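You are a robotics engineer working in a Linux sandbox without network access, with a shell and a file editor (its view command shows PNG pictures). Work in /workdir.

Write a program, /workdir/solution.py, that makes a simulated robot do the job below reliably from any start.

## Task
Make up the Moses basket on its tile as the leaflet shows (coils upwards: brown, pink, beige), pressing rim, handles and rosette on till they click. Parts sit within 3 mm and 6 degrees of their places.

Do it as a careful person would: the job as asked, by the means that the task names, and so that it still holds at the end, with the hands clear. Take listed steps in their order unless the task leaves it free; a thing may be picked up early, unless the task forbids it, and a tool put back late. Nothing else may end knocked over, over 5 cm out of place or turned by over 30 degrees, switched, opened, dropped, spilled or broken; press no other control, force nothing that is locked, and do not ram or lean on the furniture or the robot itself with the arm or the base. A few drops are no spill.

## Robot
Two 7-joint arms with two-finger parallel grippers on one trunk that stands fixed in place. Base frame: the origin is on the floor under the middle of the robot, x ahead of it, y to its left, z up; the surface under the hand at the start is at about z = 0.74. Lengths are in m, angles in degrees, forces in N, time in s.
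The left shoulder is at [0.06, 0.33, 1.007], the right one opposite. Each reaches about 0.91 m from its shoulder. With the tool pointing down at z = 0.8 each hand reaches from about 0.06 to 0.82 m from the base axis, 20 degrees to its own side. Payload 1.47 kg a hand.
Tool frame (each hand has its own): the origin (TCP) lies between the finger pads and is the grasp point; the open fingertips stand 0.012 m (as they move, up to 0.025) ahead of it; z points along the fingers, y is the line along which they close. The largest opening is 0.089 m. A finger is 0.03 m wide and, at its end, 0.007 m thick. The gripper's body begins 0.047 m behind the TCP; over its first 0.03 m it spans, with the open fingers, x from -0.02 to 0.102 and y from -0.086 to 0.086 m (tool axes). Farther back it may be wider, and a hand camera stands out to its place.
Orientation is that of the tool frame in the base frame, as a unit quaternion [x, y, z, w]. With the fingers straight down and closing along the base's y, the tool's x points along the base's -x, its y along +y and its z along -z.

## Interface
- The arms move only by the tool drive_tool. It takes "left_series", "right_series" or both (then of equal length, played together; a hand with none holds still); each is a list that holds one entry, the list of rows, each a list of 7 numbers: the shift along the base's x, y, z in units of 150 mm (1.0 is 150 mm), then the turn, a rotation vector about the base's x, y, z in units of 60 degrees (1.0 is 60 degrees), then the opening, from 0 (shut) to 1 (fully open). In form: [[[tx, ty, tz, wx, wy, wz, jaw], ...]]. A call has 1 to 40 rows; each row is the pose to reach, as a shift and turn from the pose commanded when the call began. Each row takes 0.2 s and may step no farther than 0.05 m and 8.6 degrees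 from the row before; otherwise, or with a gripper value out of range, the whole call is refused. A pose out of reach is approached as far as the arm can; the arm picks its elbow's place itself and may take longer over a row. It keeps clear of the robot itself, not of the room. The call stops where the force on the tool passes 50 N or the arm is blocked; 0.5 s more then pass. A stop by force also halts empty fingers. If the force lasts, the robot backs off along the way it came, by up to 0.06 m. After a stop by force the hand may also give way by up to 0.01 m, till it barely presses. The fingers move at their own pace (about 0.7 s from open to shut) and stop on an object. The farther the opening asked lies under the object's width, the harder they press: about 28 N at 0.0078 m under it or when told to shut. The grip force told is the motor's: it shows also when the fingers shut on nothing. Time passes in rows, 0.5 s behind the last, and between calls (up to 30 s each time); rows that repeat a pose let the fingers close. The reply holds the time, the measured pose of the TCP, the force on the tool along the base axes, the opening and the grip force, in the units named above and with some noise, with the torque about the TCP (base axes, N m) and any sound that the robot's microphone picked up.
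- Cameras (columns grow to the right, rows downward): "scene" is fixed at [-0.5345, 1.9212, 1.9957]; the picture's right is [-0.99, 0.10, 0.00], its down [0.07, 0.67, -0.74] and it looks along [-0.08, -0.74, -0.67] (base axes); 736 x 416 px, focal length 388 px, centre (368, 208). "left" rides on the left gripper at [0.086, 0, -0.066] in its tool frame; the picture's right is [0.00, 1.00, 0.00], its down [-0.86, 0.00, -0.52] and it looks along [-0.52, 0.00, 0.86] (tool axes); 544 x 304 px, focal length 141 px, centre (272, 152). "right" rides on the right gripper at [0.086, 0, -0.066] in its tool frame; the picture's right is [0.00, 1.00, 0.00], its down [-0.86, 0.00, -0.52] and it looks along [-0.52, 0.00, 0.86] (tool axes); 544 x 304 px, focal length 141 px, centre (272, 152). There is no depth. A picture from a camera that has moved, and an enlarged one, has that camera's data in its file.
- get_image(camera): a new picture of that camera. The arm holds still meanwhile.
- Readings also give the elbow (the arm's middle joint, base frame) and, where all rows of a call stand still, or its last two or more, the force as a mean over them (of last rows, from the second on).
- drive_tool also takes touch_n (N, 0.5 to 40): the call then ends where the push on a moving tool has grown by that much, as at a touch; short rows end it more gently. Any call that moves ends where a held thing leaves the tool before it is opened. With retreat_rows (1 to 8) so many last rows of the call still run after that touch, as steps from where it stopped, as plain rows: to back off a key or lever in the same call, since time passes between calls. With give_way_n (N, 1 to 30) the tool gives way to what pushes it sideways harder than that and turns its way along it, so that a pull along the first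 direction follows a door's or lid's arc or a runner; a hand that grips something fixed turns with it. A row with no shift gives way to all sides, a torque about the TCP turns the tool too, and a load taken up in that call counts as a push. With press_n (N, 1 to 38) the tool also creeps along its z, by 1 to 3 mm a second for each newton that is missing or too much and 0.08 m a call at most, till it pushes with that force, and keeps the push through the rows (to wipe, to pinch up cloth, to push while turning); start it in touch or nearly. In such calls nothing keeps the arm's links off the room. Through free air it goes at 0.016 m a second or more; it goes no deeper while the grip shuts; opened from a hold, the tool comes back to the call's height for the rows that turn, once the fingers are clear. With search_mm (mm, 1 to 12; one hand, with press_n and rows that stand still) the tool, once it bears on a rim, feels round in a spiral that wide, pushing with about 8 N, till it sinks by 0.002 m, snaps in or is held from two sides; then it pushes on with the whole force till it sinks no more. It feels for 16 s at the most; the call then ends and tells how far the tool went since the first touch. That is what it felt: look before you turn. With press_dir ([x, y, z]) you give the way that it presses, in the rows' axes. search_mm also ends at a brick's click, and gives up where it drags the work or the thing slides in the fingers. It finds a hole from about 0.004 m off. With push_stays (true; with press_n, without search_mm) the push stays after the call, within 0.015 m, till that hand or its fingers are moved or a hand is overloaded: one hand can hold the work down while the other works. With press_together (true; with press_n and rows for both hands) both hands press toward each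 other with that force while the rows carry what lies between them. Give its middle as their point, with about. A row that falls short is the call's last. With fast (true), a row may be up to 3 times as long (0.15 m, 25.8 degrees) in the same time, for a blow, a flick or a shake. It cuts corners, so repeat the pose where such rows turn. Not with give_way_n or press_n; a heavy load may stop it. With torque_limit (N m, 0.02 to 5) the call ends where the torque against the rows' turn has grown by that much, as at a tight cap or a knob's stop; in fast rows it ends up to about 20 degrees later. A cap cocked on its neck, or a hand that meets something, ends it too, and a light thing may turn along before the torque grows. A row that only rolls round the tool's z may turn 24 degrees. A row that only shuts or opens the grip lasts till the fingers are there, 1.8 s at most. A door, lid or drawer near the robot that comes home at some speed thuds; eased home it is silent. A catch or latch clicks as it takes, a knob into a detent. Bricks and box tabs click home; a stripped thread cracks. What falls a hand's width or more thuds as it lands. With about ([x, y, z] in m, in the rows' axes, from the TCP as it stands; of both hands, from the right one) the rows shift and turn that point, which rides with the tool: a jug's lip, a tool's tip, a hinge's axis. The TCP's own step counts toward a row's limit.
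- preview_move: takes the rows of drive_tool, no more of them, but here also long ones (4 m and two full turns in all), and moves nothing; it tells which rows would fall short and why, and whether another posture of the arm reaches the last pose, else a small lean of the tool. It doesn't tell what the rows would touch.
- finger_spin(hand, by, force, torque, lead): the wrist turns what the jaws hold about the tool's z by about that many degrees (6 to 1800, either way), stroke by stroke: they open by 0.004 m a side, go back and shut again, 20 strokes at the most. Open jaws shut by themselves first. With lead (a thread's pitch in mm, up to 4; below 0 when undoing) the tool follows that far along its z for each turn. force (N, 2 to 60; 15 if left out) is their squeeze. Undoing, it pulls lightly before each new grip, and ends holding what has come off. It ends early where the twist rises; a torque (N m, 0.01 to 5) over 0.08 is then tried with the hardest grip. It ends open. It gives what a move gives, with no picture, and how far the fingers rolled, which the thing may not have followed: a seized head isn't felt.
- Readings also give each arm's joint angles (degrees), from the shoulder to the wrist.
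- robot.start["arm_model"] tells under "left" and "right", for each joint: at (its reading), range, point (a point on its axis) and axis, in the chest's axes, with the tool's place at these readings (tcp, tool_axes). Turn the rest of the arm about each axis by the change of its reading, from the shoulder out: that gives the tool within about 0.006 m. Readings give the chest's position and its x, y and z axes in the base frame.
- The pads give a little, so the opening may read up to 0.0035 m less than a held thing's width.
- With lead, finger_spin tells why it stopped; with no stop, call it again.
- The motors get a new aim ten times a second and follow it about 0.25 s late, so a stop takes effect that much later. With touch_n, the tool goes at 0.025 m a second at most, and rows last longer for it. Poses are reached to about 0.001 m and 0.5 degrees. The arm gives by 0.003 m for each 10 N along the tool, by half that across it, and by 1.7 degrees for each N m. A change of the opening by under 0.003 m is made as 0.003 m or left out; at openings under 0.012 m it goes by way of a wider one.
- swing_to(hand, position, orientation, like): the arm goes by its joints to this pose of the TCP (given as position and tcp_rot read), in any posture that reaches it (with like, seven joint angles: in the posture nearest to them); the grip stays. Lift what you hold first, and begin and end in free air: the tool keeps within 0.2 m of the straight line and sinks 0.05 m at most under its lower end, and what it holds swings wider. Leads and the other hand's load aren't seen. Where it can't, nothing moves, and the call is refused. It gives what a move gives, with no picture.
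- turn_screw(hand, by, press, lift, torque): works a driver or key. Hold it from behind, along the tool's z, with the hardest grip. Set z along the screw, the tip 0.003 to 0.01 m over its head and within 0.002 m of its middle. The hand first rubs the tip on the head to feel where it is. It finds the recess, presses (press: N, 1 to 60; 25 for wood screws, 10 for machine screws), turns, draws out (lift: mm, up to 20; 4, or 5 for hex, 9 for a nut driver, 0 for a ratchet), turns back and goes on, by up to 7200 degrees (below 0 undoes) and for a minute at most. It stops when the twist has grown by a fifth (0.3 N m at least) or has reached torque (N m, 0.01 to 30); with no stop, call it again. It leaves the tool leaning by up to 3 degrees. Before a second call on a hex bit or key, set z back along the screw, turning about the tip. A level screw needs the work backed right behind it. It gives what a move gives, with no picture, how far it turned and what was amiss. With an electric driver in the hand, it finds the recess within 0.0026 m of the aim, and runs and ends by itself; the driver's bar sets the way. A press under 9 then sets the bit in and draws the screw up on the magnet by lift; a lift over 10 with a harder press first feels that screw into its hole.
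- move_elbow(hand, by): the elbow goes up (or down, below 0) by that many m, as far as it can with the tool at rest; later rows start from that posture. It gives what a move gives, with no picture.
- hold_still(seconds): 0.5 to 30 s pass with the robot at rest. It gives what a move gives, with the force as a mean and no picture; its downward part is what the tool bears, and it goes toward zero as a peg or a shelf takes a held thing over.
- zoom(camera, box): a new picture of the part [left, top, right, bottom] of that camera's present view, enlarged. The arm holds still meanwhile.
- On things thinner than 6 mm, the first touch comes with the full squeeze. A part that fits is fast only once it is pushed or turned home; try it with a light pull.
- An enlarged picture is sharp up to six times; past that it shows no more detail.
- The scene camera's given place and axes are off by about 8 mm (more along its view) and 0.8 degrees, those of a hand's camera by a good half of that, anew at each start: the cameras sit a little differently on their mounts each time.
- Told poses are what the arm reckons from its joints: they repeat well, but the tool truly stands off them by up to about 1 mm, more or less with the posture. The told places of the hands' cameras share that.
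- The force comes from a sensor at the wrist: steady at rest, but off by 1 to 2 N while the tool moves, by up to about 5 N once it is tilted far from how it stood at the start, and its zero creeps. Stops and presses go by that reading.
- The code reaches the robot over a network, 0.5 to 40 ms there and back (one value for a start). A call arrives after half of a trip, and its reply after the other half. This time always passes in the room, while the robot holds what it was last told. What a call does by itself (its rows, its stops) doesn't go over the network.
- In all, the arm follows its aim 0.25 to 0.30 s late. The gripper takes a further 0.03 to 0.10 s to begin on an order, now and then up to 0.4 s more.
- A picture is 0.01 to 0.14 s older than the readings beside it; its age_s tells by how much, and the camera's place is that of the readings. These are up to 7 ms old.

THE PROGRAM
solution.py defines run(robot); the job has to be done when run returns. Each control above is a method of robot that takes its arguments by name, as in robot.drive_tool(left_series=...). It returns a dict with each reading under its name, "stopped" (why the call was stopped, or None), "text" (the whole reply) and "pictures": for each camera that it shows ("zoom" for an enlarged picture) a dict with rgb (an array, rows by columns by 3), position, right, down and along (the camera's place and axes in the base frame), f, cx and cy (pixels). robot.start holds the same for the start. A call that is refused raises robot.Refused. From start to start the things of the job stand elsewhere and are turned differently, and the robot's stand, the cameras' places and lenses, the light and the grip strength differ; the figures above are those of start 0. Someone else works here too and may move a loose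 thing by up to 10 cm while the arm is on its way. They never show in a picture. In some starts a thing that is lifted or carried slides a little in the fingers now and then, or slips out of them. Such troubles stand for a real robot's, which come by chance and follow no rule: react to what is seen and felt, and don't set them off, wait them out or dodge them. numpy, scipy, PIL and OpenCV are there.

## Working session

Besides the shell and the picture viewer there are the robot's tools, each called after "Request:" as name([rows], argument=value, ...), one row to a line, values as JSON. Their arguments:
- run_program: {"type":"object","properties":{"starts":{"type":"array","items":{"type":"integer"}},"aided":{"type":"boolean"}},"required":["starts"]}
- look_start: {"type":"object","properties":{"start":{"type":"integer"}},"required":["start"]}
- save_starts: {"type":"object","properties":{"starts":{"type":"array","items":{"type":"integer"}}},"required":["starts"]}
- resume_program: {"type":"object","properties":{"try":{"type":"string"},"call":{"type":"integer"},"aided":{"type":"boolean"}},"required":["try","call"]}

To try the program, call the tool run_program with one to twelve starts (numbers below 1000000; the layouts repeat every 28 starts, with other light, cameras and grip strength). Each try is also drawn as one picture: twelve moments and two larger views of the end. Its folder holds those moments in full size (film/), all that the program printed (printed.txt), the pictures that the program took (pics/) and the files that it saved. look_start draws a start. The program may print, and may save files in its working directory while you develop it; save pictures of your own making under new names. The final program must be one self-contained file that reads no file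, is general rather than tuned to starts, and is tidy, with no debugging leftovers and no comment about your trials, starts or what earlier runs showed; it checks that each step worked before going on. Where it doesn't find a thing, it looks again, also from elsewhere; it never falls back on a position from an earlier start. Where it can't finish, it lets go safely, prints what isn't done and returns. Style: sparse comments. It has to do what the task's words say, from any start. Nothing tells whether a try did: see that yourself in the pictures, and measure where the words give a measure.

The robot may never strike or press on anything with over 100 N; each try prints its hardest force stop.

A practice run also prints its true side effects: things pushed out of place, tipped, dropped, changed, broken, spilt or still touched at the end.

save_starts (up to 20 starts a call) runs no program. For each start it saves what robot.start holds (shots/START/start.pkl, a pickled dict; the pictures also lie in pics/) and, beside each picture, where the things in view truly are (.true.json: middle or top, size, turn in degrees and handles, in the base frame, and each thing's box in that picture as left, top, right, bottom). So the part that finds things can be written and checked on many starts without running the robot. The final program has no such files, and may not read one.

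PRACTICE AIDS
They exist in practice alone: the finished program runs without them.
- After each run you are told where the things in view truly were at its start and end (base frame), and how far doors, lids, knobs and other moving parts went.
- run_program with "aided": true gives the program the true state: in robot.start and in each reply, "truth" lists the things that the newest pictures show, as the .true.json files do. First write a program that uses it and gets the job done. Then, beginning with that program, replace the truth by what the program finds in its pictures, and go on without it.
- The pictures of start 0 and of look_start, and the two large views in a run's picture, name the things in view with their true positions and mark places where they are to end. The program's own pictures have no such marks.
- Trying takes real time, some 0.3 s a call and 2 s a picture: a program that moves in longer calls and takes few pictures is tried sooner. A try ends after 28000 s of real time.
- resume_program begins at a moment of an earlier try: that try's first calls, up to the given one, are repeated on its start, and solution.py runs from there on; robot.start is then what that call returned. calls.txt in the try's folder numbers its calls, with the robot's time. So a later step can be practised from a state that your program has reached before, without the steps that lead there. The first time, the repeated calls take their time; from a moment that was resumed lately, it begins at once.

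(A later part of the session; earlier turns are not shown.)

```bash
cd /workdir && cat src/a_head.py src/b2_gripper.py src/f_hand.py src/g_grips.py
```

```text
"""Makes up the Moses basket on its tile, finding every part with the hand cameras."""
import copy
import itertools

import cv2
import numpy as np
from scipy import ndimage
from scipy.spatial import cKDTree
from scipy.spatial.transform import Rotation

MM = 0.001
UP = np.array([0.0, 0.0, 1.0])
inv = np.linalg.inv


class Trouble(Exception):
    """A step did not work out."""


# ---------------------------------------------------------------- poses (4x4)

def shift(x=0.0, y=0.0, z=0.0):
    T = np.eye(4)
    T[:3, 3] = x, y, z
    return T


def turn(axis, degrees):
    T = np.eye(4)
    T[:3, :3] = Rotation.from_euler(axis, degrees, degrees=True).as_matrix()
    return T


def twist(v):
    T = shift(*v[:3])
    T[:3, :3] = Rotation.from_rotvec(v[3:6]).as_matrix()
    return T


def apply(T, points):
    return np.asarray(points) @ T[:3, :3].T + T[:3, 3]


def rotvec(R):
    return Rotation.from_matrix(R[:3, :3]).as_rotvec()


def gap(A, B):
    """Distance in m and angle in degrees between two poses."""
    return np.linalg.norm(A[:3, 3] - B[:3, 3]), np.degrees(np.linalg.norm(rotvec(inv(A) @ B)))


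def yaw_of(T):
    return np.degrees(np.arctan2(T[1, 0], T[0, 0]))


def tilt_of(T):
    return np.degrees(np.arccos(np.clip(T[2, 2], -1, 1)))


def wrap(degrees, period=360.0):
    return (degrees + period / 2) % period - period / 2


def lifted(T, dz):
    return shift(z=dz) @ T


def at_height(T, z):
    return lifted(T, z - T[2, 3])


def level(x, y, z, yaw=0.0):
    return shift(x, y, z) @ turn('z', yaw)


def down(yaw=0.0, pitch=0.0):
    """Tool pointing down, its camera looking towards yaw; pitch leans the fingers that way."""
    return turn('z', yaw) @ turn('y', 180 - pitch)


MOUNT = shift(0.0863, 0.0, -0.0661) @ turn('y', -31.15) @ turn('z', 90)
WIDEST = 0.089


def fingertip(opening):
    """How far the fingertips stand ahead of the TCP; the linkage swings them forward as it shuts."""
    return np.sqrt(0.055 ** 2 - (opening / 2 - 0.0089) ** 2) - 0.03004


def gripper_boxes(shut, wide, margin=0.0, camera=False):
    """Boxes in the tool frame that hold the gripper at all openings from shut to wide."""
    tip = max(fingertip(shut), fingertip(wide))
    back = min(fingertip(shut), fingertip(wide))
    boxes = []
    for x, y, z0, z1 in ((0.015, 0.007, back - 0.040, tip), (0.010, 0.0125, back - 0.040, tip - 0.005),
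                         (0.016, 0.024, back - 0.058, tip - 0.037)):
        boxes += [((-x, shut / 2, z0), (x, wide / 2 + y, z1)), ((-x, -wide / 2 - y, z0), (x, -shut / 2, z1))]
    span = 0.05 + 0.4 * wide
    boxes += [((-0.016, -span, -0.08), (0.016, span, tip - 0.056))]
    if camera:
        boxes += [((-0.02, -0.055, -0.077), (0.104, 0.055, -0.047)), ((-0.045, -0.055, -0.25), (0.104, 0.055, -0.07))]
    return [(np.array(low) - margin, np.array(high) + margin) for low, high in boxes]


def box_corners(low, high):
    return np.array(np.meshgrid(*zip(low, high))).reshape(3, -1).T


# ---------------------------------------------------------------- one arm

GIVE = 0.7 * MM


def between(A, B, step=0.045, spin=0.0):
    """Poses from A to B in steps that a row allows, turning by spin degrees about the vertical on the way."""
    rest = rotvec(turn('z', -spin) @ B @ inv(A))
    way = B[:3, 3] - A[:3, 3]
    count = max(1, int(np.ceil(max(np.linalg.norm(way) / step,
                                   (abs(spin) + np.degrees(np.linalg.norm(rest))) / 8.0))))
    poses = []
    for s in np.arange(1, count + 1) / count:
        T = turn('z', s * spin) @ twist(np.r_[0, 0, 0, s * rest]) @ A
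        T[:3, 3] = A[:3, 3] + s * way
        poses.append(T)
    return poses


def camera_view(point, yaw, pitch, distance, aside=0.0):
    """Tool pose whose camera sees a point from this distance, aside degrees towards the fingers."""
    tool = down(yaw, pitch)
    ray = tool @ MOUNT @ turn('x', -aside)
    return shift(*(np.asarray(point) - ray[:3, 3] - distance * ray[:3, 2])) @ tool


class Hand:
    """aim is the pose last commanded, pose the one last read; load is a held part and its pose in the tool.

    fix is how the camera is off its mount, bias how this arm's reckoning is off the other's.
    """

    def __init__(self, robot, side):
        self.robot, self.side = robot, side
        self.outward = 1 if side == 'left' else -1
        self.chain = Chain(robot.start['arm_model'][side], np.array(robot.start['chest position']))
        self.home = shift(0.3, 0.035 + 0.415 * self.outward, 1.08) @ down(180)
        self.fix, self.bias, self.cast = np.eye(4), np.zeros(3), np.zeros(3)
        self.asked, self.snapped = WIDEST, False
        self.load = self.grip = self.first_hold = None
        self.read(robot.start)
        self.aim = self.pose

    def read(self, reply):
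        self.pose = shift(*(reply[self.side + '_position'] + self.bias))
        self.pose[:3, :3] = Rotation.from_quat(reply[self.side + '_tcp_rot']).as_matrix()
        self.opening = reply[self.side + '_opening']
        self.squeeze = reply[self.side + '_grasp_force']
        self.force = np.array(reply[self.side + '_contact_force'])
        self.joints = np.radians(reply[self.side + '_joint angles'])
        self.snapped |= any(word in reply.get('text', '') for word in ('snap', 'click'))
        self.reply = reply

    def reaches(self, *poses):
        return all(T[1, 3] * self.outward > 0.1 - 0.55 * T[0, 3] and self.chain.solve(T) is not None
                   for T in poses)

    def drive(self, poses, settle=2, **options):
        """Plays poses as rows; tells whether the hand got to the last one."""
        poses = list(poses) + list(poses[-1:]) * settle
        while poses:
            rows = []
            for T in poses[:40]:
                way, spin = T[:3, 3] - self.aim[:3, 3], np.degrees(rotvec(T @ inv(self.aim)))
                if np.linalg.norm(spin) > 165:
                    break
                rows.append([*(way / 0.15).tolist(), *(spin / 60).tolist(), float(self.asked / WIDEST)])
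            self.read(self.robot.drive_tool(**{self.side + '_series': [rows]}, **options))
            self.aim, poses = poses[len(rows) - 1], poses[len(rows):]
            distance, angle = gap(self.aim, self.pose)
            if (self.reply['stopped'] or 'out of reach' in self.reply['text'] or angle > 5
                    or distance > 0.015 + GIVE * np.linalg.norm(self.force)):
                self.aim = self.pose
                return False
        return True

    def line(self, target, step=0.045, **options):
        return self.drive(between(self.aim, target, step), **options)

    def raised(self, pose, height):
        """A pose lifted to some height at least, and drawn in as far as the arm needs."""
        pose = at_height(pose, max(pose[2, 3], height))
        inwards = (self.chain.shoulder - pose[:3, 3]) * (1, 1, 0)
        poses = (shift(*share * inwards) @ pose for share in np.arange(0, 0.3, 0.02))
        return next((T for T in poses if self.chain.solve(T, margin=4.0) is not None), pose)

    def rise(self, height):
        clear = self.raised(self.aim, min(height, self.aim[2, 3] + 0.04))
        self.drive(between(self.aim, clear) + between(clear, self.raised(clear, height)))

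    def creep(self, target, step=0.002):
        """Goes down to a pose, taking up on the way what the arm stands off sideways; gives that share."""
        self.line(lifted(target, 0.003), step)
        self.line(shift(*(target - self.pose)[:2, 3] * 0.7) @ target, step)
        return shift(*(self.aim - target)[:2, 3])

    def press(self):
        """Pushes straight down from a touch till something snaps. The arm bends outwards, which is taken up."""
        start, touch = self.aim, self.pose
        outwards = (start[:3, 3] - self.chain.shoulder) * (1, 1, 0)
        slant = UP + 0.33 * outwards / np.linalg.norm(outwards)
        for _ in range(20):
            step = 0.25 * MM * self.force * (1, 1, 0) - 2 * MM * slant
            if self.snapped or not self.line(shift(*step) @ self.aim, MM, settle=3) or self.force[2] > 41:
                break
            slid = self.pose[:3, 3] - touch[:3, 3]
            if np.linalg.norm(slid[:2]) > 0.003 or slid[2] < -0.008:
                break
        self.line(at_height(start, self.pose[2, 3]), 0.004, settle=3)

    def rest(self, seconds=0.5):
        self.read(self.robot.hold_still(seconds=seconds))

    def spin_to(self, target):
        """The turn about the vertical that takes the wrist to a pose without meeting its end stop."""
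        q = self.chain.solve(target, margin=3.0)
        if q is None:
            return None
        bearing = [np.arctan2(*(T[:3, 3] - self.chain.shoulder)[1::-1]) for T in (self.aim, target)]
        needed = np.degrees(bearing[1] - bearing[0] - self.chain.roll_sense * (q[6] - self.joints[6]))
        R = target @ inv(self.aim)
        return needed + wrap(np.degrees(np.arctan2(R[1, 0] - R[0, 1], R[0, 0] + R[1, 1])) - needed)

    def swing(self, target):
        """Goes by the joints into the elbow-up posture; for use in free air."""
        q = self.chain.solve(target, margin=3.0)
        if q is None:
            return False
        try:
            self.read(self.robot.swing_to(
                hand=self.side, position=(target[:3, 3] - self.bias).tolist(), like=np.degrees(q).tolist(),
                orientation=Rotation.from_matrix(target[:3, :3]).as_quat().tolist()))
        except self.robot.Refused:
            return False
        arrived = gap(target, self.pose)[0] < 0.003 and not self.reply['stopped']
        self.aim = target if arrived else self.pose
        return arrived

    def jaws(self, opening):
        self.asked = float(np.clip(opening, 0.0, WIDEST))
        self.drive([self.aim], settle=1)

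    def look(self, point, span):
        """An enlarged picture that shows about span m round a point."""
        local = apply(inv(self.pose @ MOUNT @ self.fix), point)
        whole = self.robot.start['pictures'][self.side]
        size = np.array(whole['rgb'].shape[1::-1])
        half = size / 2 / np.clip(size[1] * local[2] / (whole['f'] * span), 1.0, 6.0)
        middle = np.array([whole['cx'], whole['cy']]) + whole['f'] * local[:2] / max(local[2], 0.01)
        middle = np.clip(middle, half, size - half)
        reply = self.robot.zoom(camera=self.side, box=np.r_[middle - half, middle + half].tolist())
        picture = Picture(reply['pictures']['zoom'], self.fix, self.bias, self.opening, self.cast)
        self.cast = picture.cast
        return picture


# ---------------------------------------------------------------- grips

class Grip:
    """The tool's pose in a part's frame, the part's width there and the opening to come in with.

    Built in a frame, in mm: the pads meet at x and their lowest corner is at the height tips.
    """

    def __init__(self, x, tips, width, pitch=0.0, spare=12.0, frame=turn('z', 180)):
        self.width, self.wide, self.pitch = width * MM, min((width + spare) * MM, WIDEST), pitch
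        slope, depth = np.tan(np.radians(abs(pitch))) + 1e-9, max(-tips, 3.0)
        ahead = (min(30 / np.hypot(1, slope), (depth - 1.2 * np.hypot(1, slope)) / slope) - depth * slope) / 2
        side = 1 if pitch >= 0 else -1
        self.tool = (frame @ shift((x - side * ahead) * MM, 0, tips * MM) @ down(0, pitch)
                     @ shift(-side * 0.015, 0, -fingertip(self.width)))


def fitting_grips(part):
    """Upright grips, the camera at the foot end, that leave the fingers clear of the basket."""
    shape = part.shape
    width, top = 2 * shape.high[1] / MM, shape.high[2] / MM
    if shape is ROSETTE:
        return [Grip(0, 2.0, 12)]
    if shape is HANDLE:
        return [Grip(0, 10.8, 3.6, spare=10)]
    if shape is HOOD:
        return [Grip(2, 1.9, width)]
    if shape is LINING:
        return [Grip(0, 18.0, 44, spare=16)]
    if part.bedding:
        return [Grip(0, top - 6.0, width)]
    return [Grip(0, 1.5, width), Grip(0, 3.0, width, spare=7)]


PASSING_GRIP = Grip(-7, -3.0, 28.2, spare=8, frame=turn('y', -90) @ turn('x', 90))


def pinches(part):
    """Where else a part can be pinched, the surest places first: (point, closing direction, width) in mm."""
    shape = part.shape
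    length, width, top = 2 * shape.high[0] / MM, 2 * shape.high[1] / MM, shape.high[2] / MM
    along, across = np.eye(3)[:2]
    if shape is HANDLE:
        flat = np.cross(UP, part.pose[2, :3]) + 0.1 * across * (abs(part.pose[2, 2]) > 0.9)
        return [[((0, 0, 4.5), along, 28.2)], [((0, 0, 20), across, 3.6)],
                [((x, 0, 4.5), flat / np.linalg.norm(flat), 8.2) for x in (10, -10)]]
    if shape is ROSETTE:
        ways = [turn('z', yaw)[:3, 0] for yaw in range(0, 180, 10)]
        steepness = [abs(part.pose[2, :3] @ way) for way in ways]
        return [[((0, 0, 5.5), way, 12) for way, steep in zip(ways, steepness) if steep < min(steepness) + 0.1]]
    if shape is HOOD:
        return [[((0, 0, 4.5), across, width)],
                [((0, -2 * side, 9.5), turn('x', 8 * side)[:3, 1], 51.0) for side in (1, -1)]]
    if part.bedding:
        return [[((0, 0, top / 2), across, width)], [((0, 0, top / 2), along, length)]]
    a, b, z, width = (42.5, 20.5, 33, 44) if shape is LINING else (
        (length / 2 + 44.8) / 2, (width / 2 + 22.8) / 2, 4.0, width)
    wall = []
    for t in np.radians(np.arange(0, 360, 30)):
        c, s = np.cos(t), np.sin(t)
        r = (abs(c) ** 2.4 + abs(s) ** 2.4) ** (-1 / 2.4)
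        normal = np.array([np.sign(c) * abs(c) ** 1.4 / a, np.sign(s) * abs(s) ** 1.4 / b, 0])
        wall.append(((a * r * c, b * r * s, z), normal / np.linalg.norm(normal), width / 2 - 19))
    return [[((0, 0, z), across, width)], wall]


def loose_grips(part):
    """Any grip that will do to move a part from where it lies, the simplest first."""
    depths = {LINING: (9.0,), HANDLE: (3.6,), HOOD: (3.4, 2.6), ROSETTE: (4.6, 3.0)}.get(
        part.shape, (5.5, 3.5, 2.0) if part.bedding else (3.0, 1.5))
    for group, aside in itertools.product(pinches(part), (0, 7, -7, 3, -3, 11, -11)):
        for pitch in (0, -12, 12, -22, 22, -32, 30, -42, -55)[:1 if group[0][2] == 8.2 else 3 if aside else None]:
            for (point, closing, width), flip in itertools.product(group, (1, -1)):
                y = flip * part.pose[:3, :3] @ closing
                if abs(y[2]) < 0.55:
                    x = np.cross(y, UP) / np.linalg.norm(y[:2])
                    frame = shift(*apply(part.pose, np.array(point) * MM))
                    frame[:3, :3] = np.c_[x, y, np.cross(x, y)]
                    for depth, spare in itertools.product(depths, (4.0,) if width == 8.2 else (12.0, 6.0)):
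                        yield Grip(aside, -depth, width, pitch, spare, inv(part.pose) @ frame)


def righting(part, held):
    """How far a held part is still tipped at the tool's best pitch, and that pitch."""
    return min((part.askew(down(0, pitch) @ held), pitch) for pitch in range(-55, 31, 5))


def fingers_at(point, yaw, pitch=0.0):
    """Tool pose with the shut fingertips at a point: their middle, or if they lean their lower edge."""
    return shift(*point) @ down(yaw, pitch) @ shift(-0.015 * np.sign(pitch), 0, -fingertip(0))
```

```bash
cd /workdir && cat src/h_plan.py src/x_trace.py mk.sh
```

```text
# ---------------------------------------------------------------- what is where, and what is free

def touches(tool, boxes, points):
    local = apply(inv(tool), points)
    local = local[(np.abs(local) < 0.12).all(1)]
    return any(((local > low) & (local < high)).all(1).any() for low, high in boxes)


def corners_of(tool, boxes):
    return apply(tool, np.vstack([box_corners(*box) for box in boxes]))


class Scene:
    """The parts and the bench as last seen, and the moves that they leave room for."""

    def __init__(self, hands):
        self.hands, self.parts = hands, kit()
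        self.bench, self.failed = None, []

    def bodies(self, but=None):
        """Shapes and poses of the parts that lie about or are built in."""
        held = [hand.load[0] for hand in self.hands if hand.load]
        return [(p.shape, p.pose) for p in self.parts if p.pose is not None and p is not but and p not in held]

    def built(self):
        return [(part.shape, part.pose) for part in self.parts if part.placed]

    def things(self, but=None):
        return np.vstack([apply(pose, shape.cloud[::7]) for shape, pose in self.bodies(but)] + [self.bench.pins()])

    def clearance(self, tool, opening):
        """How high the gripper is above the bench."""
        corners = corners_of(tool, gripper_boxes(opening, opening))
        return (corners[:, 2] - self.bench.height(corners)).min()

    def fits(self, tool, shut, wide, things, room=3 * MM, under=0.4 * MM):
        """Whether the gripper has room there, beside things and above the bench."""
        boxes, grow = gripper_boxes(shut, wide, under, True), min(room, 2.5 * MM)
        corners = corners_of(tool, boxes)
        return ((corners[:, 2] > self.bench.height(corners, grow)).all()
                and self.bench.before_leaflet(corners).min() > 6 * MM
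                and not touches(tool, boxes, self.bench.edges(grow))
                and not touches(tool, gripper_boxes(shut, wide, room, True), things))

    def view_above(self, hand, tool):
        return next((lifted(tool, rise) for rise in (0.09, 0.06, 0.04) if hand.reaches(lifted(tool, rise))), None)

    def can_grip(self, hand, tool, grip, things, room=3 * MM, under=0.4 * MM):
        return (not any(gap(tool, T)[0] < 0.003 and gap(tool, T)[1] < 8 for T in self.failed)
                and self.fits(tool, grip.width, grip.wide, things, room, under)
                and hand.reaches(tool) and self.view_above(hand, tool) is not None)

    def seat(self, part):
        """Where a part goes; one that has yet to click stands a little proud."""
        lining = self.parts[0]
        seat = (lining.pose if lining.placed and part is not lining else self.bench.tile) @ part.seat
        return lifted(seat, PROUD) if part.click and not part.clicked else seat

    def off_seat(self, part, pose=None):
        """A part's pose relative to its seat, about its middle."""
        seat, middle = self.seat(part), shift(*part.shape.middle)
        return inv(seat @ middle) @ part.nearest(part.pose if pose is None else pose, seat) @ middle

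    def fitters(self, part):
        tool = self.seat(part) @ fitting_grips(part)[0].tool
        return [hand for hand in self.hands if hand.reaches(tool, lifted(tool, 0.07))]

    def takers(self, part):
        """Hands and grips that lead to the seat, a handle's by way of the other hand."""
        fitters = self.fitters(part)
        ways = [(hand, grip) for hand in fitters for grip in fitting_grips(part)]
        if part.shape is HANDLE:
            ways += [(hand, PASSING_GRIP) for hand in self.hands[::-1] if set(fitters) - {hand}]
        return ways

    def direct(self, part, pose, takers, things, room=3 * MM):
        """A hand, a pose of the part and a grip with which it can be taken from there and fitted."""
        for (hand, grip), T in itertools.product(takers, part.alike(pose)):
            tool = T @ grip.tool
            if tool[2, 2] < -0.75 and self.can_grip(hand, tool, grip, things, room):
                return hand, T, grip
        return None

    def free_spots(self, part, near, things):
        """Flat places with room round them, as (x, y), the handiest first."""
        reach = part.shape.radius + 0.025
        xy = np.mgrid[0.36:0.74:0.02, -0.44:0.45:0.02].reshape(2, -1).T
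        ring_ = reach * np.exp(1j * np.linspace(0, 2 * np.pi, 24))[:, None].view(float)
        ground = self.bench.height(np.pad(xy[:, None] + ring_, ((0, 0), (0, 0), (0, 1))))
        on_board = np.abs(ground - self.bench.board[2, 3]).max(1) < MM
        on_table = np.abs(ground - self.bench.table).max(1) < MM
        good = (on_board | on_table) & self.bench.holds(xy) & (cKDTree(things[:, :2]).query(xy)[0] > reach)
        pale = part.colour in ('white', 'beige')
        cost = (np.linalg.norm(xy - near, axis=1) + 0.7 * np.linalg.norm(xy - self.bench.tile[:2, 3], axis=1)
                + (0.6 if pale else 0.1) * on_table)
        return xy[good][np.argsort(cost[good])]

    def better_place(self, hand, part, held, grip, things, anywhere=False):
        """Where a hand can lay down a part, held like that, so that it can be fitted from there."""
        takers = self.takers(part)
        stances = [T for lying in (part.lying, np.eye(4))[:1 + (part.shape is HANDLE)] for T in part.alike(lying)]
        stances = [T for T in stances if (T @ inv(held))[2, 2] < -0.5][:1]
        if not stances or (stances[0] @ inv(held))[2, 0] < -0.56:
            return None
        fingers = corners_of(stances[0] @ inv(held), gripper_boxes(grip.width, grip.width + 0.008))
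        if fingers[:, 2].min() < apply(stances[0], part.shape.points)[:, 2].min() - 2 * MM:
            return None
        spots = self.free_spots(part, hand.pose[:2, 3] if hand.load else part.pose[:2, 3], things)
        for xy in spots[np.linalg.norm(spots - hand.chain.shoulder[:2], axis=1) < 0.8][:150]:
            if not (anywhere or any(np.linalg.norm(xy - h.chain.shoulder[:2]) < 0.68 for h, _ in takers)):
                continue
            now = hand.pose if hand.load else part.pose @ inv(held)
            poses = [self.bench.rest(part, xy, yaw, stances[0]) for yaw in range(0, 360, 30)]
            for T in sorted(poses, key=lambda T: gap(T @ inv(held), now)[1]):
                tool = T @ inv(held)
                if (hand.reaches(tool, lifted(tool, 0.06))
                        and self.fits(tool, grip.width, grip.width + 0.008, things, under=-2 * MM)
                        and (anywhere or all(self.direct(part, level(*xy + off, 0, yaw) @ shift(*-xy) @ T, takers, things)
                                             for off, yaw in ((0.008, 15), (-0.008, -15), (0, 0))))):
                    return T
        return None

    def plan(self, part):
        """How to take a part: hand, the part's pose, grip, and whether it can be fitted in that grip."""
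        things, takers, own = self.things(part), self.takers(part), apply(part.pose, part.shape.cloud[::3])
        hands = sorted(self.hands, key=lambda hand: np.linalg.norm(part.pose[:3, 3] - hand.chain.shoulder))

        def possible(grips, room):
            for grip, hand in itertools.product(grips, hands):
                tool = part.pose @ grip.tool
                if (self.can_grip(hand, tool, grip, things, room)
                        and not touches(tool, gripper_boxes(grip.wide, grip.wide, 0.7 * MM), own)):
                    yield hand, grip

        grips = list(loose_grips(part))
        for room in (3 * MM, 1.5 * MM, 0.3 * MM)[:2 if part.shape is HANDLE else 3]:
            way = self.direct(part, part.pose, takers, things, room)
            if way:
                return *way, True
            for hand, grip in possible(grips, room):
                if self.better_place(hand, part, inv(grip.tool), grip, things) is not None:
                    return hand, part.pose, grip, False
        grips.sort(key=lambda grip: round(righting(part, inv(grip.tool))[0] / 10))
        return next(((hand, part.pose, grip, False) for hand, grip in possible(grips, 1.5 * MM)), None)

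    def stroke(self, starts, motion, things, room=MM):
        """A hand and the first of some poses from which its shut fingers can make a motion."""
        for tool, hand in itertools.product(starts, self.hands):
            path = [tool] + between(tool, motion @ tool, 0.005)
            if (all(self.fits(T, 0, 0, things, room) for T in path)
                    and hand.reaches(tool, path[-1], lifted(tool, 0.06))):
                return hand, tool
        return None

    def plan_push(self, part):
        """How to push a part that cannot be gripped to where it has more room: hand, tool pose and motion."""
        things, points, middle = self.things(part), apply(part.pose, part.shape.cloud[::5]), part.middle()
        near, around = cKDTree(things), cKDTree(np.vstack([things, self.bench.edges(0)])[:, :2])
        least, ways = min(near.query(points)[0].min(), 3 * MM) - 0.5 * MM, []
        for yaw, length in itertools.product(range(0, 360, 15), (0.03, 0.015)):
            frame = level(*middle[:2], 0, yaw)
            way, local = length * frame[:3, 0], apply(inv(frame), points)
            path = np.vstack([points + share * way for share in np.linspace(0.1, 1, 8)])
            if (self.bench.height(path) < path[:, 2] + 2 * MM).all() and near.query(path)[0].min() > least:
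                gain = min(around.query((points + way)[:, :2])[0].min(), 0.02) - 0.1 * way[0]
                for aside in np.arange(-0.02, 0.021, 0.004):
                    met = local[np.abs(local[:, 1] - aside) < 0.016]
                    if (np.abs(local[:, 1] - aside) < 0.009).any():
                        behind = apply(frame, (met[:, 0].min() - 0.012, aside, 0))
                        behind[2] = max(met[:, 2].min(), self.bench.height(behind[None])[0]) + MM
                        ways.append((gain - 0.4 * abs(aside), behind, yaw, shift(*way * (1 + 0.005 / length))))
        for _, behind, yaw, motion in sorted(ways, key=lambda way: -way[0]):
            found = self.stroke([fingers_at(behind, yaw + turned_) for turned_ in (90, -90)], motion, things, 2 * MM)
            if found and behind[2] < points[:, 2].max() - 4 * MM:
                return *found, motion
        return None

    def route(self, hand, target):
        """Poses that take a hand up, across and down to a target, no higher than need be."""
        start, things = hand.aim, self.things()
        spin = hand.spin_to(target)
        if spin is None:
            return None
        middle = (start[:3, 3] + target[:3, 3]) / 2 - hand.chain.shoulder
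        via = hand.chain.shoulder + middle * min(1.0, 0.52 / np.linalg.norm(middle[:2]))
        lowest = min(start[2, 3], target[2, 3])
        for rise in (0.0, 0.015, 0.03, 0.05, 0.075, 0.1, 0.14, 0.2):
            A, B = (at_height(T, max(T[2, 3], lowest + rise)) for T in (start, target))
            C, D = (shift(*(np.r_[via[:2], max(A[2, 3], B[2, 3])] - T[:3, 3])) @ T for T in (A, B))
            for turning in (spin, spin - 360 * np.sign(spin)):
                for across in (between(A, B, 0.035, turning),
                               between(A, C, 0.035) + between(C, D, spin=turning) + between(D, B, 0.035)):
                    if self.passable(hand, [A] + across, things):
                        return between(start, A) + across + between(B, target, 0.03)
        return None

    def passable(self, hand, poses, things):
        tree = cKDTree(things) if hand.load else None
        shut, wide = sorted((hand.opening, hand.opening if hand.load else hand.asked))
        for A, B in zip(poses, poses[1:]):
            for T in between(A, B, 0.012):
                if not self.fits(T, shut, wide, things, 5 * MM, 4 * MM):
                    return False
                if hand.load:
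                    points = apply(T @ hand.load[1], hand.load[0].shape.cloud[::9])
                    if ((points[:, 2] - self.bench.height(points)).min() < 4 * MM
                            or tree.query(points, distance_upper_bound=4 * MM)[0].min() < 1):
                        return False
        roll = hand.joints[6]
        for T in poses:
            q = hand.chain.solve(T, margin=2.0)
            if q is None or abs(q[6] - roll) > 2.0:
                return False
            roll = q[6]
        return True


#!/bin/bash
cd /workdir; cat src/[a-z]*.py > solution.py
[ "$1" = final ] || cat x_trace.py >> solution.py
python -c "import ast;ast.parse(open('solution.py').read())"cat: src/x_trace.py: No such file or directory
```

```bash
cd /workdir && cat x_trace.py && cat src/c_shapes.py src/d_vision.py
```

```text
# ======================= debugging wrappers (not part of the final program)
import pickle,time as _time,traceback as _tb
np.set_printoptions(precision=2,suppress=True,linewidth=220)
_S=dict(n=0,k=0,f=None,clock=0,job=None)
def log(*a):
    if _S['f'] is None:_S['f']=open('log.txt','w')
    print(*a,file=_S['f'],flush=True)
def _p(T): return '(%.1f %.1f %.1f y%.1f t%.1f)'%(*T[:3,3]*1000,yaw_of(T),tilt_of(T))
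class _Robot:
    def __init__(s,r):s.r=r;s.start=r.start;s.Refused=r.Refused
    def __getattr__(s,name):
        def call(**k):
            try:r=getattr(s.r,name)(**k)
            except s.r.Refused as e:log('   REFUSED',name,e);raise
            _S['n']+=1;_S['clock']=r.get('clock',_S['clock'])
            if 'truth' in r:_truth(r['truth'])
            if name not in('zoom','swing_to') or r['stopped']:
                side=k.get('hand') or ('left' if 'left_series' in k else 'right' if 'right_series' in k else _S.get('side','right'));_S['side']=side
                extra=[l for l in r['text'].split('\n') if l.strip() and not l.startswith(('left_','right_','chest','clock')) and 'joints allow' not in l]
                log('     #%d %.1fs'%(_S['n'],_S['clock']),name[:5],side[0],len(k.get(side+'_series',[[]])[0]),{a:b for a,b in k.items() if 'series' not in a and a not in('hand','position','orientation','like','seconds')} or '',np.array(r[side+'_position'])*1000,'F',np.array(r[side+'_contact_force']),'op %.1f/%.1f'%(r[side+'_opening']*1000,r[side+'_grasp_force']),'STOP '+r['stopped'][:34]+r['stopped'][34:].replace('the force on the tool changed by as much as was asked; the commanded pose now lies on the row\'s line, as far along as the tool got','TOUCH') if r['stopped'] else '',[e for e in extra if not r['stopped'] or r['stopped'] not in e] or '')
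            return r
        return call
_fit=fit
def fit(shape,pose,pictures,slack,*a,**k):
    T,q=_fit(shape,pose,pictures,slack,*a,**k)
    who=sys._getframe(1).f_code.co_name;D=inv(pose)@T;_S['k']+=1
    log('   fit%03d'%_S['k'],who,_p(T),'d',D[:3,3]*1000,np.degrees(rotvec(D)),'q %.2f'%q)
    if shape is not BOARD:
        p=pictures[-1];im=np.ascontiguousarray(p.rgb[:,:,::-1]).astype('u1');others=a[1] if len(a)>1 else k.get('others',())
        m=match(shape,T,p,.8*MM,others,k.get('only'))
        if m:
            for u,good in zip(p.project(apply(T,m['points'])),(m['weight']>.2)&(np.abs(misfit(m,p.project(apply(T,m['points']))))<.5)):
                x,y=np.round(u).astype(int);im[y,x]=(0,255,255) if good else (0,0,255)
        cv2.putText(im,'%d %s q%.2f'%(_S['k'],who,q),(4,16),0,.5,(255,255,255))
        _S.setdefault('ims',{})[_S['k']]=cv2.imencode('.jpg',im,[1,92])[1]
        _S.setdefault('fits',{})[_S['k']]=dict(who=who,pose=pose,T=T,q=q,name=_S.get('part'),pics=[p.n for p in pictures])
    return T,q
import sys
_N={'lining':'hessian lining','brown coil':'brown twine coil','pink coil':'pink twine coil','beige coil':'beige twine coil','rim':'pinned rim','mattress':'oval mattress','quilt':'gingham quilt','pillow':'tiny pillow','hood':'gingham hood','first handle':'twine handle','second handle':'twine handle','rosette':'ribbon rosette'}
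def _truth(things):
    if isinstance(things,dict):things=things.get("things",[])
    _seen=_S.setdefault("seen",[])
    if isinstance(things,dict):things=things.get('things',[])
    _S['now']=things;last=_S.setdefault('true',{});j=_S['job']
    for t in things:
        k=t['name']
        if k=='twine handle':
            hs=[p for p in j.parts if 'handle' in p.name];at=lambda p:next((h.pose[:3,3] for h in j.hands if h.load and h.load[0] is p),np.full(3,9.) if p.pose is None else p.middle())
            k=min(hs,key=lambda p:np.linalg.norm(at(p)-t['centre'])).name
        v=np.r_[np.array(t['centre'])*1000,t['yaw'],t['tilt']]
        if k in last and not any(np.abs(v-o).max()<=1.1 for o in _seen[-6:]+[last[k]]) and not any(h.load and k in(_N[h.load[0].name],h.load[0].name) for h in j.hands):log('   TRUE',k,v);_seen+=[v,last[k]]
        last[k]=v
def _verdict(j):
    last=_S.get('true',{});t=last.get('small marble tile')
    if t is None:return
    T=level(t[0]*MM,t[1]*MM,.759,t[3]);out=[]
    for p in j.parts:
        v=last.get(p.name,last.get(_N[p.name]))
        if v is not None:
            d=(apply(inv(T),v[:3]*MM)-p.middle(p.seat))*1000;out.append('%s %.0f,%.0f,%.0f y%.0f t%.0f'%(p.name[:6],*d,wrap(v[3]-t[3],p.period if p.period>30 else 1e-9),v[4]))
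    log('VERDICT tile',t,'|','; '.join(out))
def _check(j):
    st=dict(rounds=j.rounds,bench=(j.bench.board,j.bench.tile),
      parts=[{k:v for k,v in p.__dict__.items() if k in('pose','lost','placed','clicked')} for p in j.parts],
      hands=[{k:((v[0].name,v[1]) if k=='load' and v else v.__dict__ if k=='grip' and v else v) for k,v in h.__dict__.items() if k not in('robot','chain','reply','home')} for h in j.hands],
      start={k:v for k,v in _S['start'].items() if k not in('pictures','truth')})
    _S.setdefault('checks',{})[_S['n']]=pickle.dumps(st)
def _restore(robot,st):
    robot.start=_S['start']=dict(st['start'],pictures={s:dict(rgb=np.zeros((304,544,3)),f=140.6,cx=272,cy=152) for s in('left','right')})
    j=Job(robot);j.rounds=st['rounds'];j.bench=Bench(*st['bench'])
    for p,d in zip(j.parts,st['parts']):p.__dict__.update(d)
    by={p.name:p for p in j.parts}
    for h,d in zip(j.hands,st['hands']):
        h.__dict__.update(d)
        if h.load:h.load=by[h.load[0]],h.load[1]
        if d['grip']:h.grip=Grip(0,0,10);h.grip.__dict__.update(d['grip'])
    return j
def _resume(robot):
    import base64
    st=pickle.loads(base64.b64decode(RESUME[1]));_S['n']=RESUME[0];j=_restore(robot,st)
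    if 'experiment' in globals():return experiment(j)
    stop=j.parts.index(j.unfinished()[0])+RESUME[2];f=j.unfinished
    j.unfinished=lambda:[p for p in f() if j.parts.index(p)<stop]
    try:j.work()
    except Trouble as t:print('Not done',t)
    for h in j.hands:j.park(h)
def _wrap(cls,name,show=None):
    f=getattr(cls,name)
    def g(self,*a,**k):
        if name=='step':_S['part']=self.unfinished()[0].name;_check(self);log('== step',_S['part'],'#%d'%_S['n'])
        elif not show:log('  '+name,*[getattr(x,'name',getattr(x,'side','')) for x in a],'#%d'%_S['n'])
        r=f(self,*a,**k)
        if show:show(self,r,*a)
        return r
    setattr(cls,name,g)
for _n in('step','take','lay_down','hand_over','fit_on','true_up','overview','press_home','put_back','find_basket','tamp','coax','push','audit'):_wrap(Job,_n)
_wrap(Job,'plan',lambda s,r,p:log('   plan',p.name,_p(p.pose),r and (r[0].side,'pitch',r[2].pitch,'width %.1f'%(r[2].width*1000),r[3])))
_wrap(Job,'survey',lambda s,r,*a:log('  survey',*['%s %s;'%(p.name,'NONE' if p.pose is None else _p(p.pose)) for p in s.parts if not p.placed],'bias',s.hands[1].bias*1000))
_wrap(Job,'route',lambda s,r,*a:r is None and log('   NO ROUTE',_p(a[0].aim),_p(a[1])))
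_wrap(Job,'gauge',lambda s,r,h,*a:h.load and log('   held off by',(h.load[1]@h.grip.tool)[:3,3]*1000,np.degrees(rotvec(h.load[1]@h.grip.tool))))
_hunt=Job.hunt
def _h(s,part,near):
    n=_S['n'];others=[(p.name,p.pose) for p in s.parts if p.pose is not None and p is not part];log('  hunt',part.name,near*1000,'#%d'%n)
    r=_hunt(s,part,near);log('  HUNT',part.name,r and _p(part.pose),r and part.middle()*1000,'true',_S.get('true',{}).get(part.name,_S.get('true',{}).get(_N[part.name])))
    _S.setdefault('hunts',[]).append(dict(part=part.name,near=near,others=others,placed=[p.name for p in s.parts if p.placed and p is not part],bench=(s.bench.board,s.bench.tile),pics=[k for k in _S['pics'] if k>n],found=r and part.pose,true=_S.get('true',{}).get(part.name,_S.get('true',{}).get(_N[part.name]))))
    return r
Job.hunt=_h
def _keep(s,p,*a):
    p.n=_S['n'];_S.setdefault('pics',{})[p.n]=dict(p.__dict__,rgb=None,tints=None,side=s.side,truth=_S.get('now'))
_wrap(Hand,'look',_keep)
def _note(s,*w):
    more=[]
    if w[0] in('short','seated'):
        L=_S.get('true',{});p=_S['part'];v=L.get(p,L.get(_N[p]));b=L.get('hessian lining' if p!='lining' else 'small marble tile')
        if v is not None and b is not None:
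            d=apply(inv(level(b[0]*MM,b[1]*MM,.759,wrap(b[3]+90,180)-90)),v[:3]*MM)-next(q for q in s.parts if q.name==p).middle(next(q for q in s.parts if q.name==p).seat)
            more=['| true',(d*1000).round(1),'y%d t%d'%(wrap(v[3]-b[3],180),v[4])]
    log('  NOTE',*w,*more)
Job.note=_note
_init=Job.__init__
def _i(s,r):_init(s,r);_S['job']=s
Job.__init__=_i
_run=run
def run(robot):
    t=_time.process_time()
    _S['start']=robot.start
    try:(_resume if 'RESUME' in globals() else _run)(_Robot(robot))
    except Exception:log(_tb.format_exc());print(_tb.format_exc()[-600:])
    j=_S['job'];_verdict(j);log('END cpu %.0f'%(_time.process_time()-t),'clock',_S['clock'],'calls',_S['n'])
    pickle.dump(dict(hunts=_S.get('hunts'),checks=_S.get('checks'),ims=_S.get('ims'),fits=_S.get('fits'),pics=_S.get('pics'),fix={h.side:h.fix for h in j.hands},bench=j.bench and (j.bench.board,j.bench.tile),poses={p.name:p.pose for p in j.parts}),open('dbg.pkl','wb'))
# ---------------------------------------------------------------- shapes (given in mm)

class Shape:
    """A mesh of coloured sheets, each a grid of points that is closed along its first axis."""

    def __init__(self, *sheets):
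        points, quads, edges, colours = [], [], [], []
        for grid, colour in sheets:
            n, m = grid.shape[:2]
            index = len(points) + np.arange(n * m).reshape(n, m)
            after, before = np.roll(index, -1, 0), np.roll(index, 1, 0)
            closed = np.allclose(grid[:, 0], grid[:, -1])
            up = np.r_[1:m, 1 if closed else m - 2]
            under = np.r_[m - 2 if closed else 1, 0:m - 1]
            quads.append(np.stack([index[:, :-1], after[:, :-1], after[:, 1:], index[:, 1:]], -1))
            round_ = np.stack([index, after, index[:, up], after[:, up],
                               index[:, under], after[:, under]], -1)
            along = np.stack([a[:, s] for a in (index, after, before)
                              for s in (np.s_[:-1], np.s_[1:])], -1)
            edges += [round_[:, :m - closed], along]
            points += list(grid.reshape(-1, 3) * MM)
            colours += list(np.broadcast_to(colour, (n, m)).ravel())
        self.points, self.colours = np.array(points), np.array(colours)
        self.quads = np.vstack([q.reshape(-1, 4) for q in quads])
        self.edges = np.vstack([e.reshape(-1, 6) for e in edges])
        self.low, self.high = self.points.min(0), self.points.max(0)
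        self.middle = (self.low + self.high) / 2
        self.radius = np.linalg.norm(self.points - self.middle, axis=1).max()
        self.cloud = self.sprinkle(max(0.8 * MM, self.radius / 65))

    def squashed(self, share):
        shape = copy.copy(self)
        shape.points = self.points * (1, share, 1)
        return shape

    def sprinkle(self, spacing):
        """Points all over the surface."""
        cloud = []
        for a, b, c, d in self.points[self.quads]:
            n, m = (int(np.linalg.norm(side, axis=1).max() / spacing) + 1
                    for side in ([b - a, c - d], [d - a, c - b]))
            s, t = np.mgrid[0:n + 1, 0:m + 1].reshape(2, -1, 1) / np.reshape([n, m], (2, 1, 1))
            cloud.append((a + s * (b - a)) * (1 - t) + (d + s * (c - d)) * t)
        cloud = np.vstack(cloud)
        return cloud[np.unique(np.round(cloud / spacing), axis=0, return_index=True)[1]]


def joined(bodies):
    """Several shapes, each with its pose, as one shape in the pose of the last."""
    whole, frame, shapes = copy.copy(bodies[-1][0]), bodies[-1][1], [shape for shape, _ in bodies]
    starts = np.cumsum([0] + [len(shape.points) for shape in shapes])
    whole.points = np.vstack([apply(inv(frame) @ pose, shape.points) for shape, pose in bodies])
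    whole.quads = np.vstack([shape.quads + start for shape, start in zip(shapes, starts)])
    whole.edges = np.vstack([shape.edges + start for shape, start in zip(shapes, starts)])
    whole.colours = np.concatenate([shape.colours for shape in shapes])
    return whole, frame


def oval(profile, colour, power=2.0, at=(0, 0), count=48):
    """Superellipses with the half axes and heights of a profile."""
    t = np.linspace(0, 2 * np.pi, count, endpoint=False)
    c, s = np.cos(t), np.sin(t)
    r = (np.abs(c) ** power + np.abs(s) ** power) ** (-1 / power)
    return np.stack([np.stack([at[0] + a * r * c, at[1] + b * r * s, z + 0 * t], -1)
                     for a, b, z in profile], 1), colour


def turned(profile, colour, at=(0, 0), z=0.0):
    return oval([(r, r, z + h) for r, h in profile], colour, at=at, count=16)


def ring(a, b, a_in, b_in, height, power, edge, colour):
    return oval([(a_in, b_in, 0), (a - edge, b - edge, 0), (a, b, edge), (a, b, height - edge),
                 (a - edge, b - edge, height), (a_in, b_in, height), (a_in, b_in, 0)], colour, power)


def cushion(a, b, height, power, edge, colour):
    return oval([(0, 0, 0), (a - edge, b - edge, 0), (a, b, edge), (a, b, height - edge),
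                 (a - 0.3 * edge, b - 0.3 * edge, height - 0.3 * edge), (a - edge, b - edge, height),
                 (a / 2, b / 2, height), (0, 0, height)], colour, power)


def pin(at, z, r=1.5, height=6.0, tip=0.8, taper=1.5, colour='wood'):
    return turned([(r, 0), (r, height - taper), (tip, height), (0, height)], colour, at, z)


def bead(at, r=4.1, height=9.0, foot=3.2, neck=2.7, low=1.5, high=1.7):
    return turned([(0, 0), (foot, 0), (r, low), (r, height - high), (neck, height), (0, height)],
                  'bead', at)


def arch(half, foot, spring, top, r):
    t = np.linspace(0, np.pi, 11)
    path = np.vstack([[half, foot], np.c_[half * np.cos(t), spring + (top - spring) * np.sin(t)],
                      [-half, foot]])
    out = np.vstack([[1, 0], np.c_[np.cos(t), np.sin(t)], [-1, 0]])
    rows = []
    for a in np.linspace(0, 2 * np.pi, 8, endpoint=False):
        xz = path + r * np.cos(a) * out
        rows.append(np.c_[xz[:, 0], np.full(len(xz), r * np.sin(a)), xz[:, 1]])
    return np.array(rows), 'brown'


def canopy(half, pivot, rise, depth, front, back):
    """Cloth on ribs that fan out from upright to below level, with a rope along both edges."""
    ribs = np.radians(np.r_[back, back + 5, np.linspace(back + 14, 76, 5), 85, 90])
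    t = np.linspace(0, np.pi, 17)
    c, s = np.cos(t), np.sin(t)
    rows = []
    for a, less in [(a, 0.0) for a in ribs] + [(a, 1.8) for a in ribs[::-1]]:
        power = 2.42 - 0.165 * a
        r = (np.abs(c) ** power + np.abs(s) ** power) ** (-1 / power)
        rows.append(np.c_[front * np.sin(a) - (depth - less) * r * s * np.cos(a), (half - less) * r * c,
                          pivot + (rise - less) * r * s * np.sin(a)])
    return np.array(rows), np.array([['rope', *[cloth] * 7, 'rope'] for cloth in ('gingham', 'dim')]).reshape(-1, 1)


def slab(a, b, height, colour):
    """A block that hangs from z = 0; only its upper edges have its colour."""
    corners = np.array([(-a, -b, 0), (a, -b, 0), (a, b, 0), (-a, b, 0)], float)
    rows = [corners * 0 - height * UP, corners - height * UP, corners, corners * 0]
    return np.stack(rows, 1), ['shade', 'shade', colour, colour]


# ---------------------------------------------------------------- pictures and outlines

class Picture:
    """A hand camera's picture with the camera's corrected place."""

    def __init__(self, data, fix, bias, opening, cast):
        self.rgb = np.asarray(data['rgb']).astype(np.float32)
        self.f, self.centre = data['f'], np.array([data['cx'], data['cy']]) - 0.5
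        self.told = shift(*(data['position'] + bias))
        axes = np.array([data['right'], data['down'], data['along']]).T
        self.told[:3, :3] = Rotation.from_matrix(axes).as_matrix()
        self.tool = self.told @ inv(MOUNT)
        self.camera = self.told @ fix
        self.opening = opening
        self.size = np.array(self.rgb.shape[1::-1])
        self.cast, self.tints = colour_cast(self.rgb, cast), {}

    def pixels(self, local):
        return self.centre + self.f * local[..., :2] / np.maximum(local[..., 2:], 0.01)

    def project(self, points):
        return self.pixels(apply(inv(self.camera), points))

    def inside(self, uv, margin=0.0):
        return ((uv >= margin) & (uv <= self.size - 1 - margin)).all(-1)

    def ground(self, z):
        """The corners of the box on a level plane that the picture covers."""
        uv = box_corners((0, 0, 1), (*self.size, 1))[:, :2]
        rays = np.c_[(uv - self.centre) / self.f, np.ones(len(uv))] @ self.camera[:3, :3].T
        ways = rays[:, :2] / np.maximum(-rays[:, 2:], 0.1) * (self.camera[2, 3] - z)
        xy = self.camera[:2, 3] + np.clip(ways, -0.4, 0.4)
        return xy.min(0), xy.max(0)

    def sample(self, uv, image=None):
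        return cv2.remap(self.rgb if image is None else image, uv.astype(np.float32), None,
                         cv2.INTER_LINEAR, borderMode=cv2.BORDER_REPLICATE)

    def finger_mask(self):
        mask = np.zeros(self.rgb.shape[:2], np.uint8)
        if self.opening is not None:
            for low, high in gripper_boxes(self.opening, self.opening, 1.2 * MM):
                uv = self.project(apply(self.tool, box_corners(low, high)))
                cv2.fillConvexPoly(mask, cv2.convexHull(np.round(uv).astype(np.int32)), 1)
        return mask


def tone(rgb, weight=0.35):
    """Log brightness (weighted) and the two log colour ratios."""
    r, g, b = np.moveaxis(np.log(rgb + 8.0), -1, 0)
    return np.stack([weight * (r + g + b) / 3, r - g, b - g], -1)


def colour_cast(rgb, otherwise):
    """How the light and the camera tint a picture, judged by the green board."""
    shades = tone(cv2.blur(rgb, (5, 5))[::4, ::4], 0.0).reshape(-1, 3)
    green = shades[(shades[:, 1] < -0.09) & (shades[:, 2] < -0.06)]
    return np.median(green, 0) - (0, -0.19, -0.17) if len(green) > 0.08 * len(shades) else otherwise


def paint(size, polygons, depths, values):
    image = np.full(size[::-1], -1, np.int32)
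    polygons = np.round(np.clip(polygons, -4000, 4000) * 8).astype(np.int32)
    for i in np.argsort(-depths):
        cv2.fillConvexPoly(image, polygons[i], int(values[i]), shift=3)
    return image


def outline(shape, pose, picture, others=(), spacing=1.0 * MM):
    """Points on a shape's visible outline: edge indices, shares along them and outward normals."""
    to_camera = inv(picture.camera)
    local = apply(to_camera @ pose, shape.points)
    uv = picture.pixels(local)
    e = shape.edges
    along = uv[e[:, 1]] - uv[e[:, 0]]
    length = np.linalg.norm(along, axis=1)
    normal = np.c_[along[:, 1], -along[:, 0]] / np.maximum(length, 1e-9)[:, None]
    middle = (uv[e[:, 0]] + uv[e[:, 1]]) / 2
    one, two = (np.sum(((uv[e[:, k]] + uv[e[:, k + 1]]) / 2 - middle) * normal, 1) for k in (2, 4))
    folds = np.flatnonzero((one * two > 0) & (length > 1e-3))
    scale = picture.f / local[:, 2].mean()
    ends = np.cumsum(length[folds])
    steps = np.arange(0.5, ends[-1] / (spacing * scale)) * spacing * scale
    k = np.searchsorted(ends, steps)
    edge, share = folds[k], ((ends[k] - steps) / length[folds[k]])[:, None]
    normal = -normal[edge] * np.sign(one[edge])[:, None]
    point = local[e[edge, 0]] * (1 - share) + local[e[edge, 1]] * share
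    where = picture.pixels(point)

    faces = np.vstack([local[shape.quads]] + [apply(to_camera @ T, s.points)[s.quads] for s, T in others])
    ids = paint(picture.size, picture.pixels(faces), faces[:, :, 2].mean(1), np.arange(len(faces)))
    outside = np.clip(np.round(where + 2.0 * normal).astype(int), 0, picture.size - 1)
    face = ids[outside[:, 1], outside[:, 0]]
    plane = np.cross(faces[face, 2] - faces[face, 0], faces[face, 3] - faces[face, 1])
    ray = np.c_[(outside - picture.centre) / picture.f, np.ones(len(face))]
    depth = np.sum(plane * faces[face].mean(1), 1) / (np.sum(plane * ray, 1) + 1e-15)
    depth = np.clip(depth, faces[face, :, 2].min(1), faces[face, :, 2].max(1))
    own = face < len(shape.quads)
    alike = own & (shape.colours[shape.quads[face * own, 0]] == shape.colours[e[edge, 0]])
    keep = (face < 0) | ((depth > point[:, 2] + 0.5 * MM) & ~alike)
    keep &= picture.inside(where, 4) & (picture.finger_mask()[outside[:, 1], outside[:, 0]] == 0)
    return edge[keep], share[keep], normal[keep]


def find_edges(picture, where, normal, colours, reach, scale):
    """Searches along the normals for where each colour ends; gives offsets in px and strengths."""
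    width = int(np.clip(round(0.8 * MM * scale), 2, 5))
    n = int(np.ceil(reach * scale)) + width + 1
    s = np.arange(-n, n + 1, dtype=float)
    tangent = normal[:, ::-1] * [1, -1]
    lines = where[:, None] + s[None, :, None] * normal[:, None]
    rgb = np.mean([picture.sample(lines + t * 0.3 * MM * scale * tangent[:, None])
                   for t in (-2, -1, 0, 1, 2)], 0)
    total = np.cumsum(np.pad(rgb, ((0, 0), (1, 0), (0, 0))), 1)
    means = (total[:, width:] - total[:, :-width]) / width
    inner, outer = means[:, :-width - 1], means[:, width + 1:]
    s = s[width:-width]
    score = np.zeros(inner.shape[:2])
    for colour in set(colours):
        mine = colours == colour
        weight = 0.6 if colour in ('wood', 'bead', 'white') else 0.3
        depth = {'marble': 1.0, 'green': 1.0, 'bead': 2.5 * MM, 'blue': 2.5 * MM}.get(colour, 0.0) * scale
        own = np.median(tone(inner[mine, max(len(s) // 2 - 1 - int(depth), 0)], weight), 0)
        apart = [np.linalg.norm(tone(side[mine], weight) - own, axis=-1) for side in (outer, inner)]
        score[mine] = np.minimum(apart[0], 0.6) - np.minimum(apart[1], 0.6)
    best = np.argmax(score * np.exp(-0.5 * (s / (reach * scale)) ** 2), 1)
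    rows = np.arange(len(best))
    contrast = inner[rows, best] - outer[rows, best]
    slope = -np.gradient(np.einsum('nsc,nc->ns', rgb, contrast), axis=1)[:, width:-width]
    slope = np.maximum(slope, 0) ** 2 + 1e-6
    offset = s[best]
    for _ in range(3):
        w = slope * np.exp(-0.5 * ((s - offset[:, None]) / (0.6 * width)) ** 2)
        offset = (w * s).sum(1) / w.sum(1)
    return offset, score[rows, best]


def match(shape, pose, picture, reach, others=(), only=None):
    """Outline points of a shape and where the picture shows them."""
    edge, share, normal = outline(shape, pose, picture, others, min(1.0 * MM, shape.radius / 30))
    colours = shape.colours[shape.edges[edge, 0]]
    if only is not None:
        edge, share, normal, colours = (a[np.isin(colours, only)] for a in (edge, share, normal, colours))
    if len(edge) < 8:
        return None
    ends = shape.edges[edge, :2]
    points = shape.points[ends[:, 0]] * (1 - share) + shape.points[ends[:, 1]] * share
    where = picture.project(apply(pose, points))
    scale = picture.f / apply(inv(picture.camera) @ pose, shape.middle)[2]
    offset, strength = find_edges(picture, where, normal, colours, reach, scale)
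    return dict(picture=picture, points=points, normal=normal, scale=scale, ends=ends, share=share,
                seen=where + offset[:, None] * normal, weight=np.clip((strength - 0.03) / 0.15, 0, 1))


def misfit(m, pixels):
    """Distances in mm between matched outline points and their edges."""
    return np.sum((pixels - m['seen']) * m['normal'], 1) / m['scale'] / MM


def adjust(v, place, matches, reach, noise):
    """Robust steps on the unknowns v, each expected within about 1 of 0; place(v) is the shape's pose.

    Blur may swell or shrink the whole outline a little. Gives v and the share of the outline that lies on an edge.
    """
    if not matches:
        return v, 0.0

    def errors(v):
        T = place(v[1:])
        return 0.1 * v[0] + np.concatenate([misfit(m, m['picture'].project(apply(T, m['points']))) for m in matches])

    v, weight = np.r_[0.0, v], np.concatenate([m['weight'] for m in matches])
    for _ in range(4):
        r = errors(v)
        J = np.stack([(errors(v + d) - r) / 1e-3 for d in 1e-3 * np.eye(len(v))], 1)
        w = weight / (1 + (r / (0.35 * reach)) ** 2) ** 2 / (noise * reach) ** 2
        v = v - np.linalg.solve(J.T @ (J * w[:, None]) + np.eye(len(v)), J.T @ (w * r) + v)
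    return v[1:], float(np.mean((np.abs(errors(v)) < max(0.5, 0.6 * reach)) & (weight > 0.2)))


def fit(shape, pose, pictures, slack, reaches=(3, 2, 1.2, 0.8, 0.8), others=(), only=None, axes=None):
    """Refines a pose on outlines. slack: its expected error along (mm) and about (degrees) some axes."""
    slack = np.r_[np.array(slack[:3]) * MM, np.radians(slack[3:])]
    axes = shift(*apply(pose, shape.middle)) if axes is None else axes

    def place(v):
        return axes @ twist(v * slack) @ inv(axes) @ pose

    v, quality = np.zeros(6), 0.0
    for reach in reaches:
        matches = [match(shape, place(v), p, reach * MM, others, only) for p in pictures]
        v, quality = adjust(v, place, [m for m in matches if m], reach, 0.6)
    return place(v), quality
```

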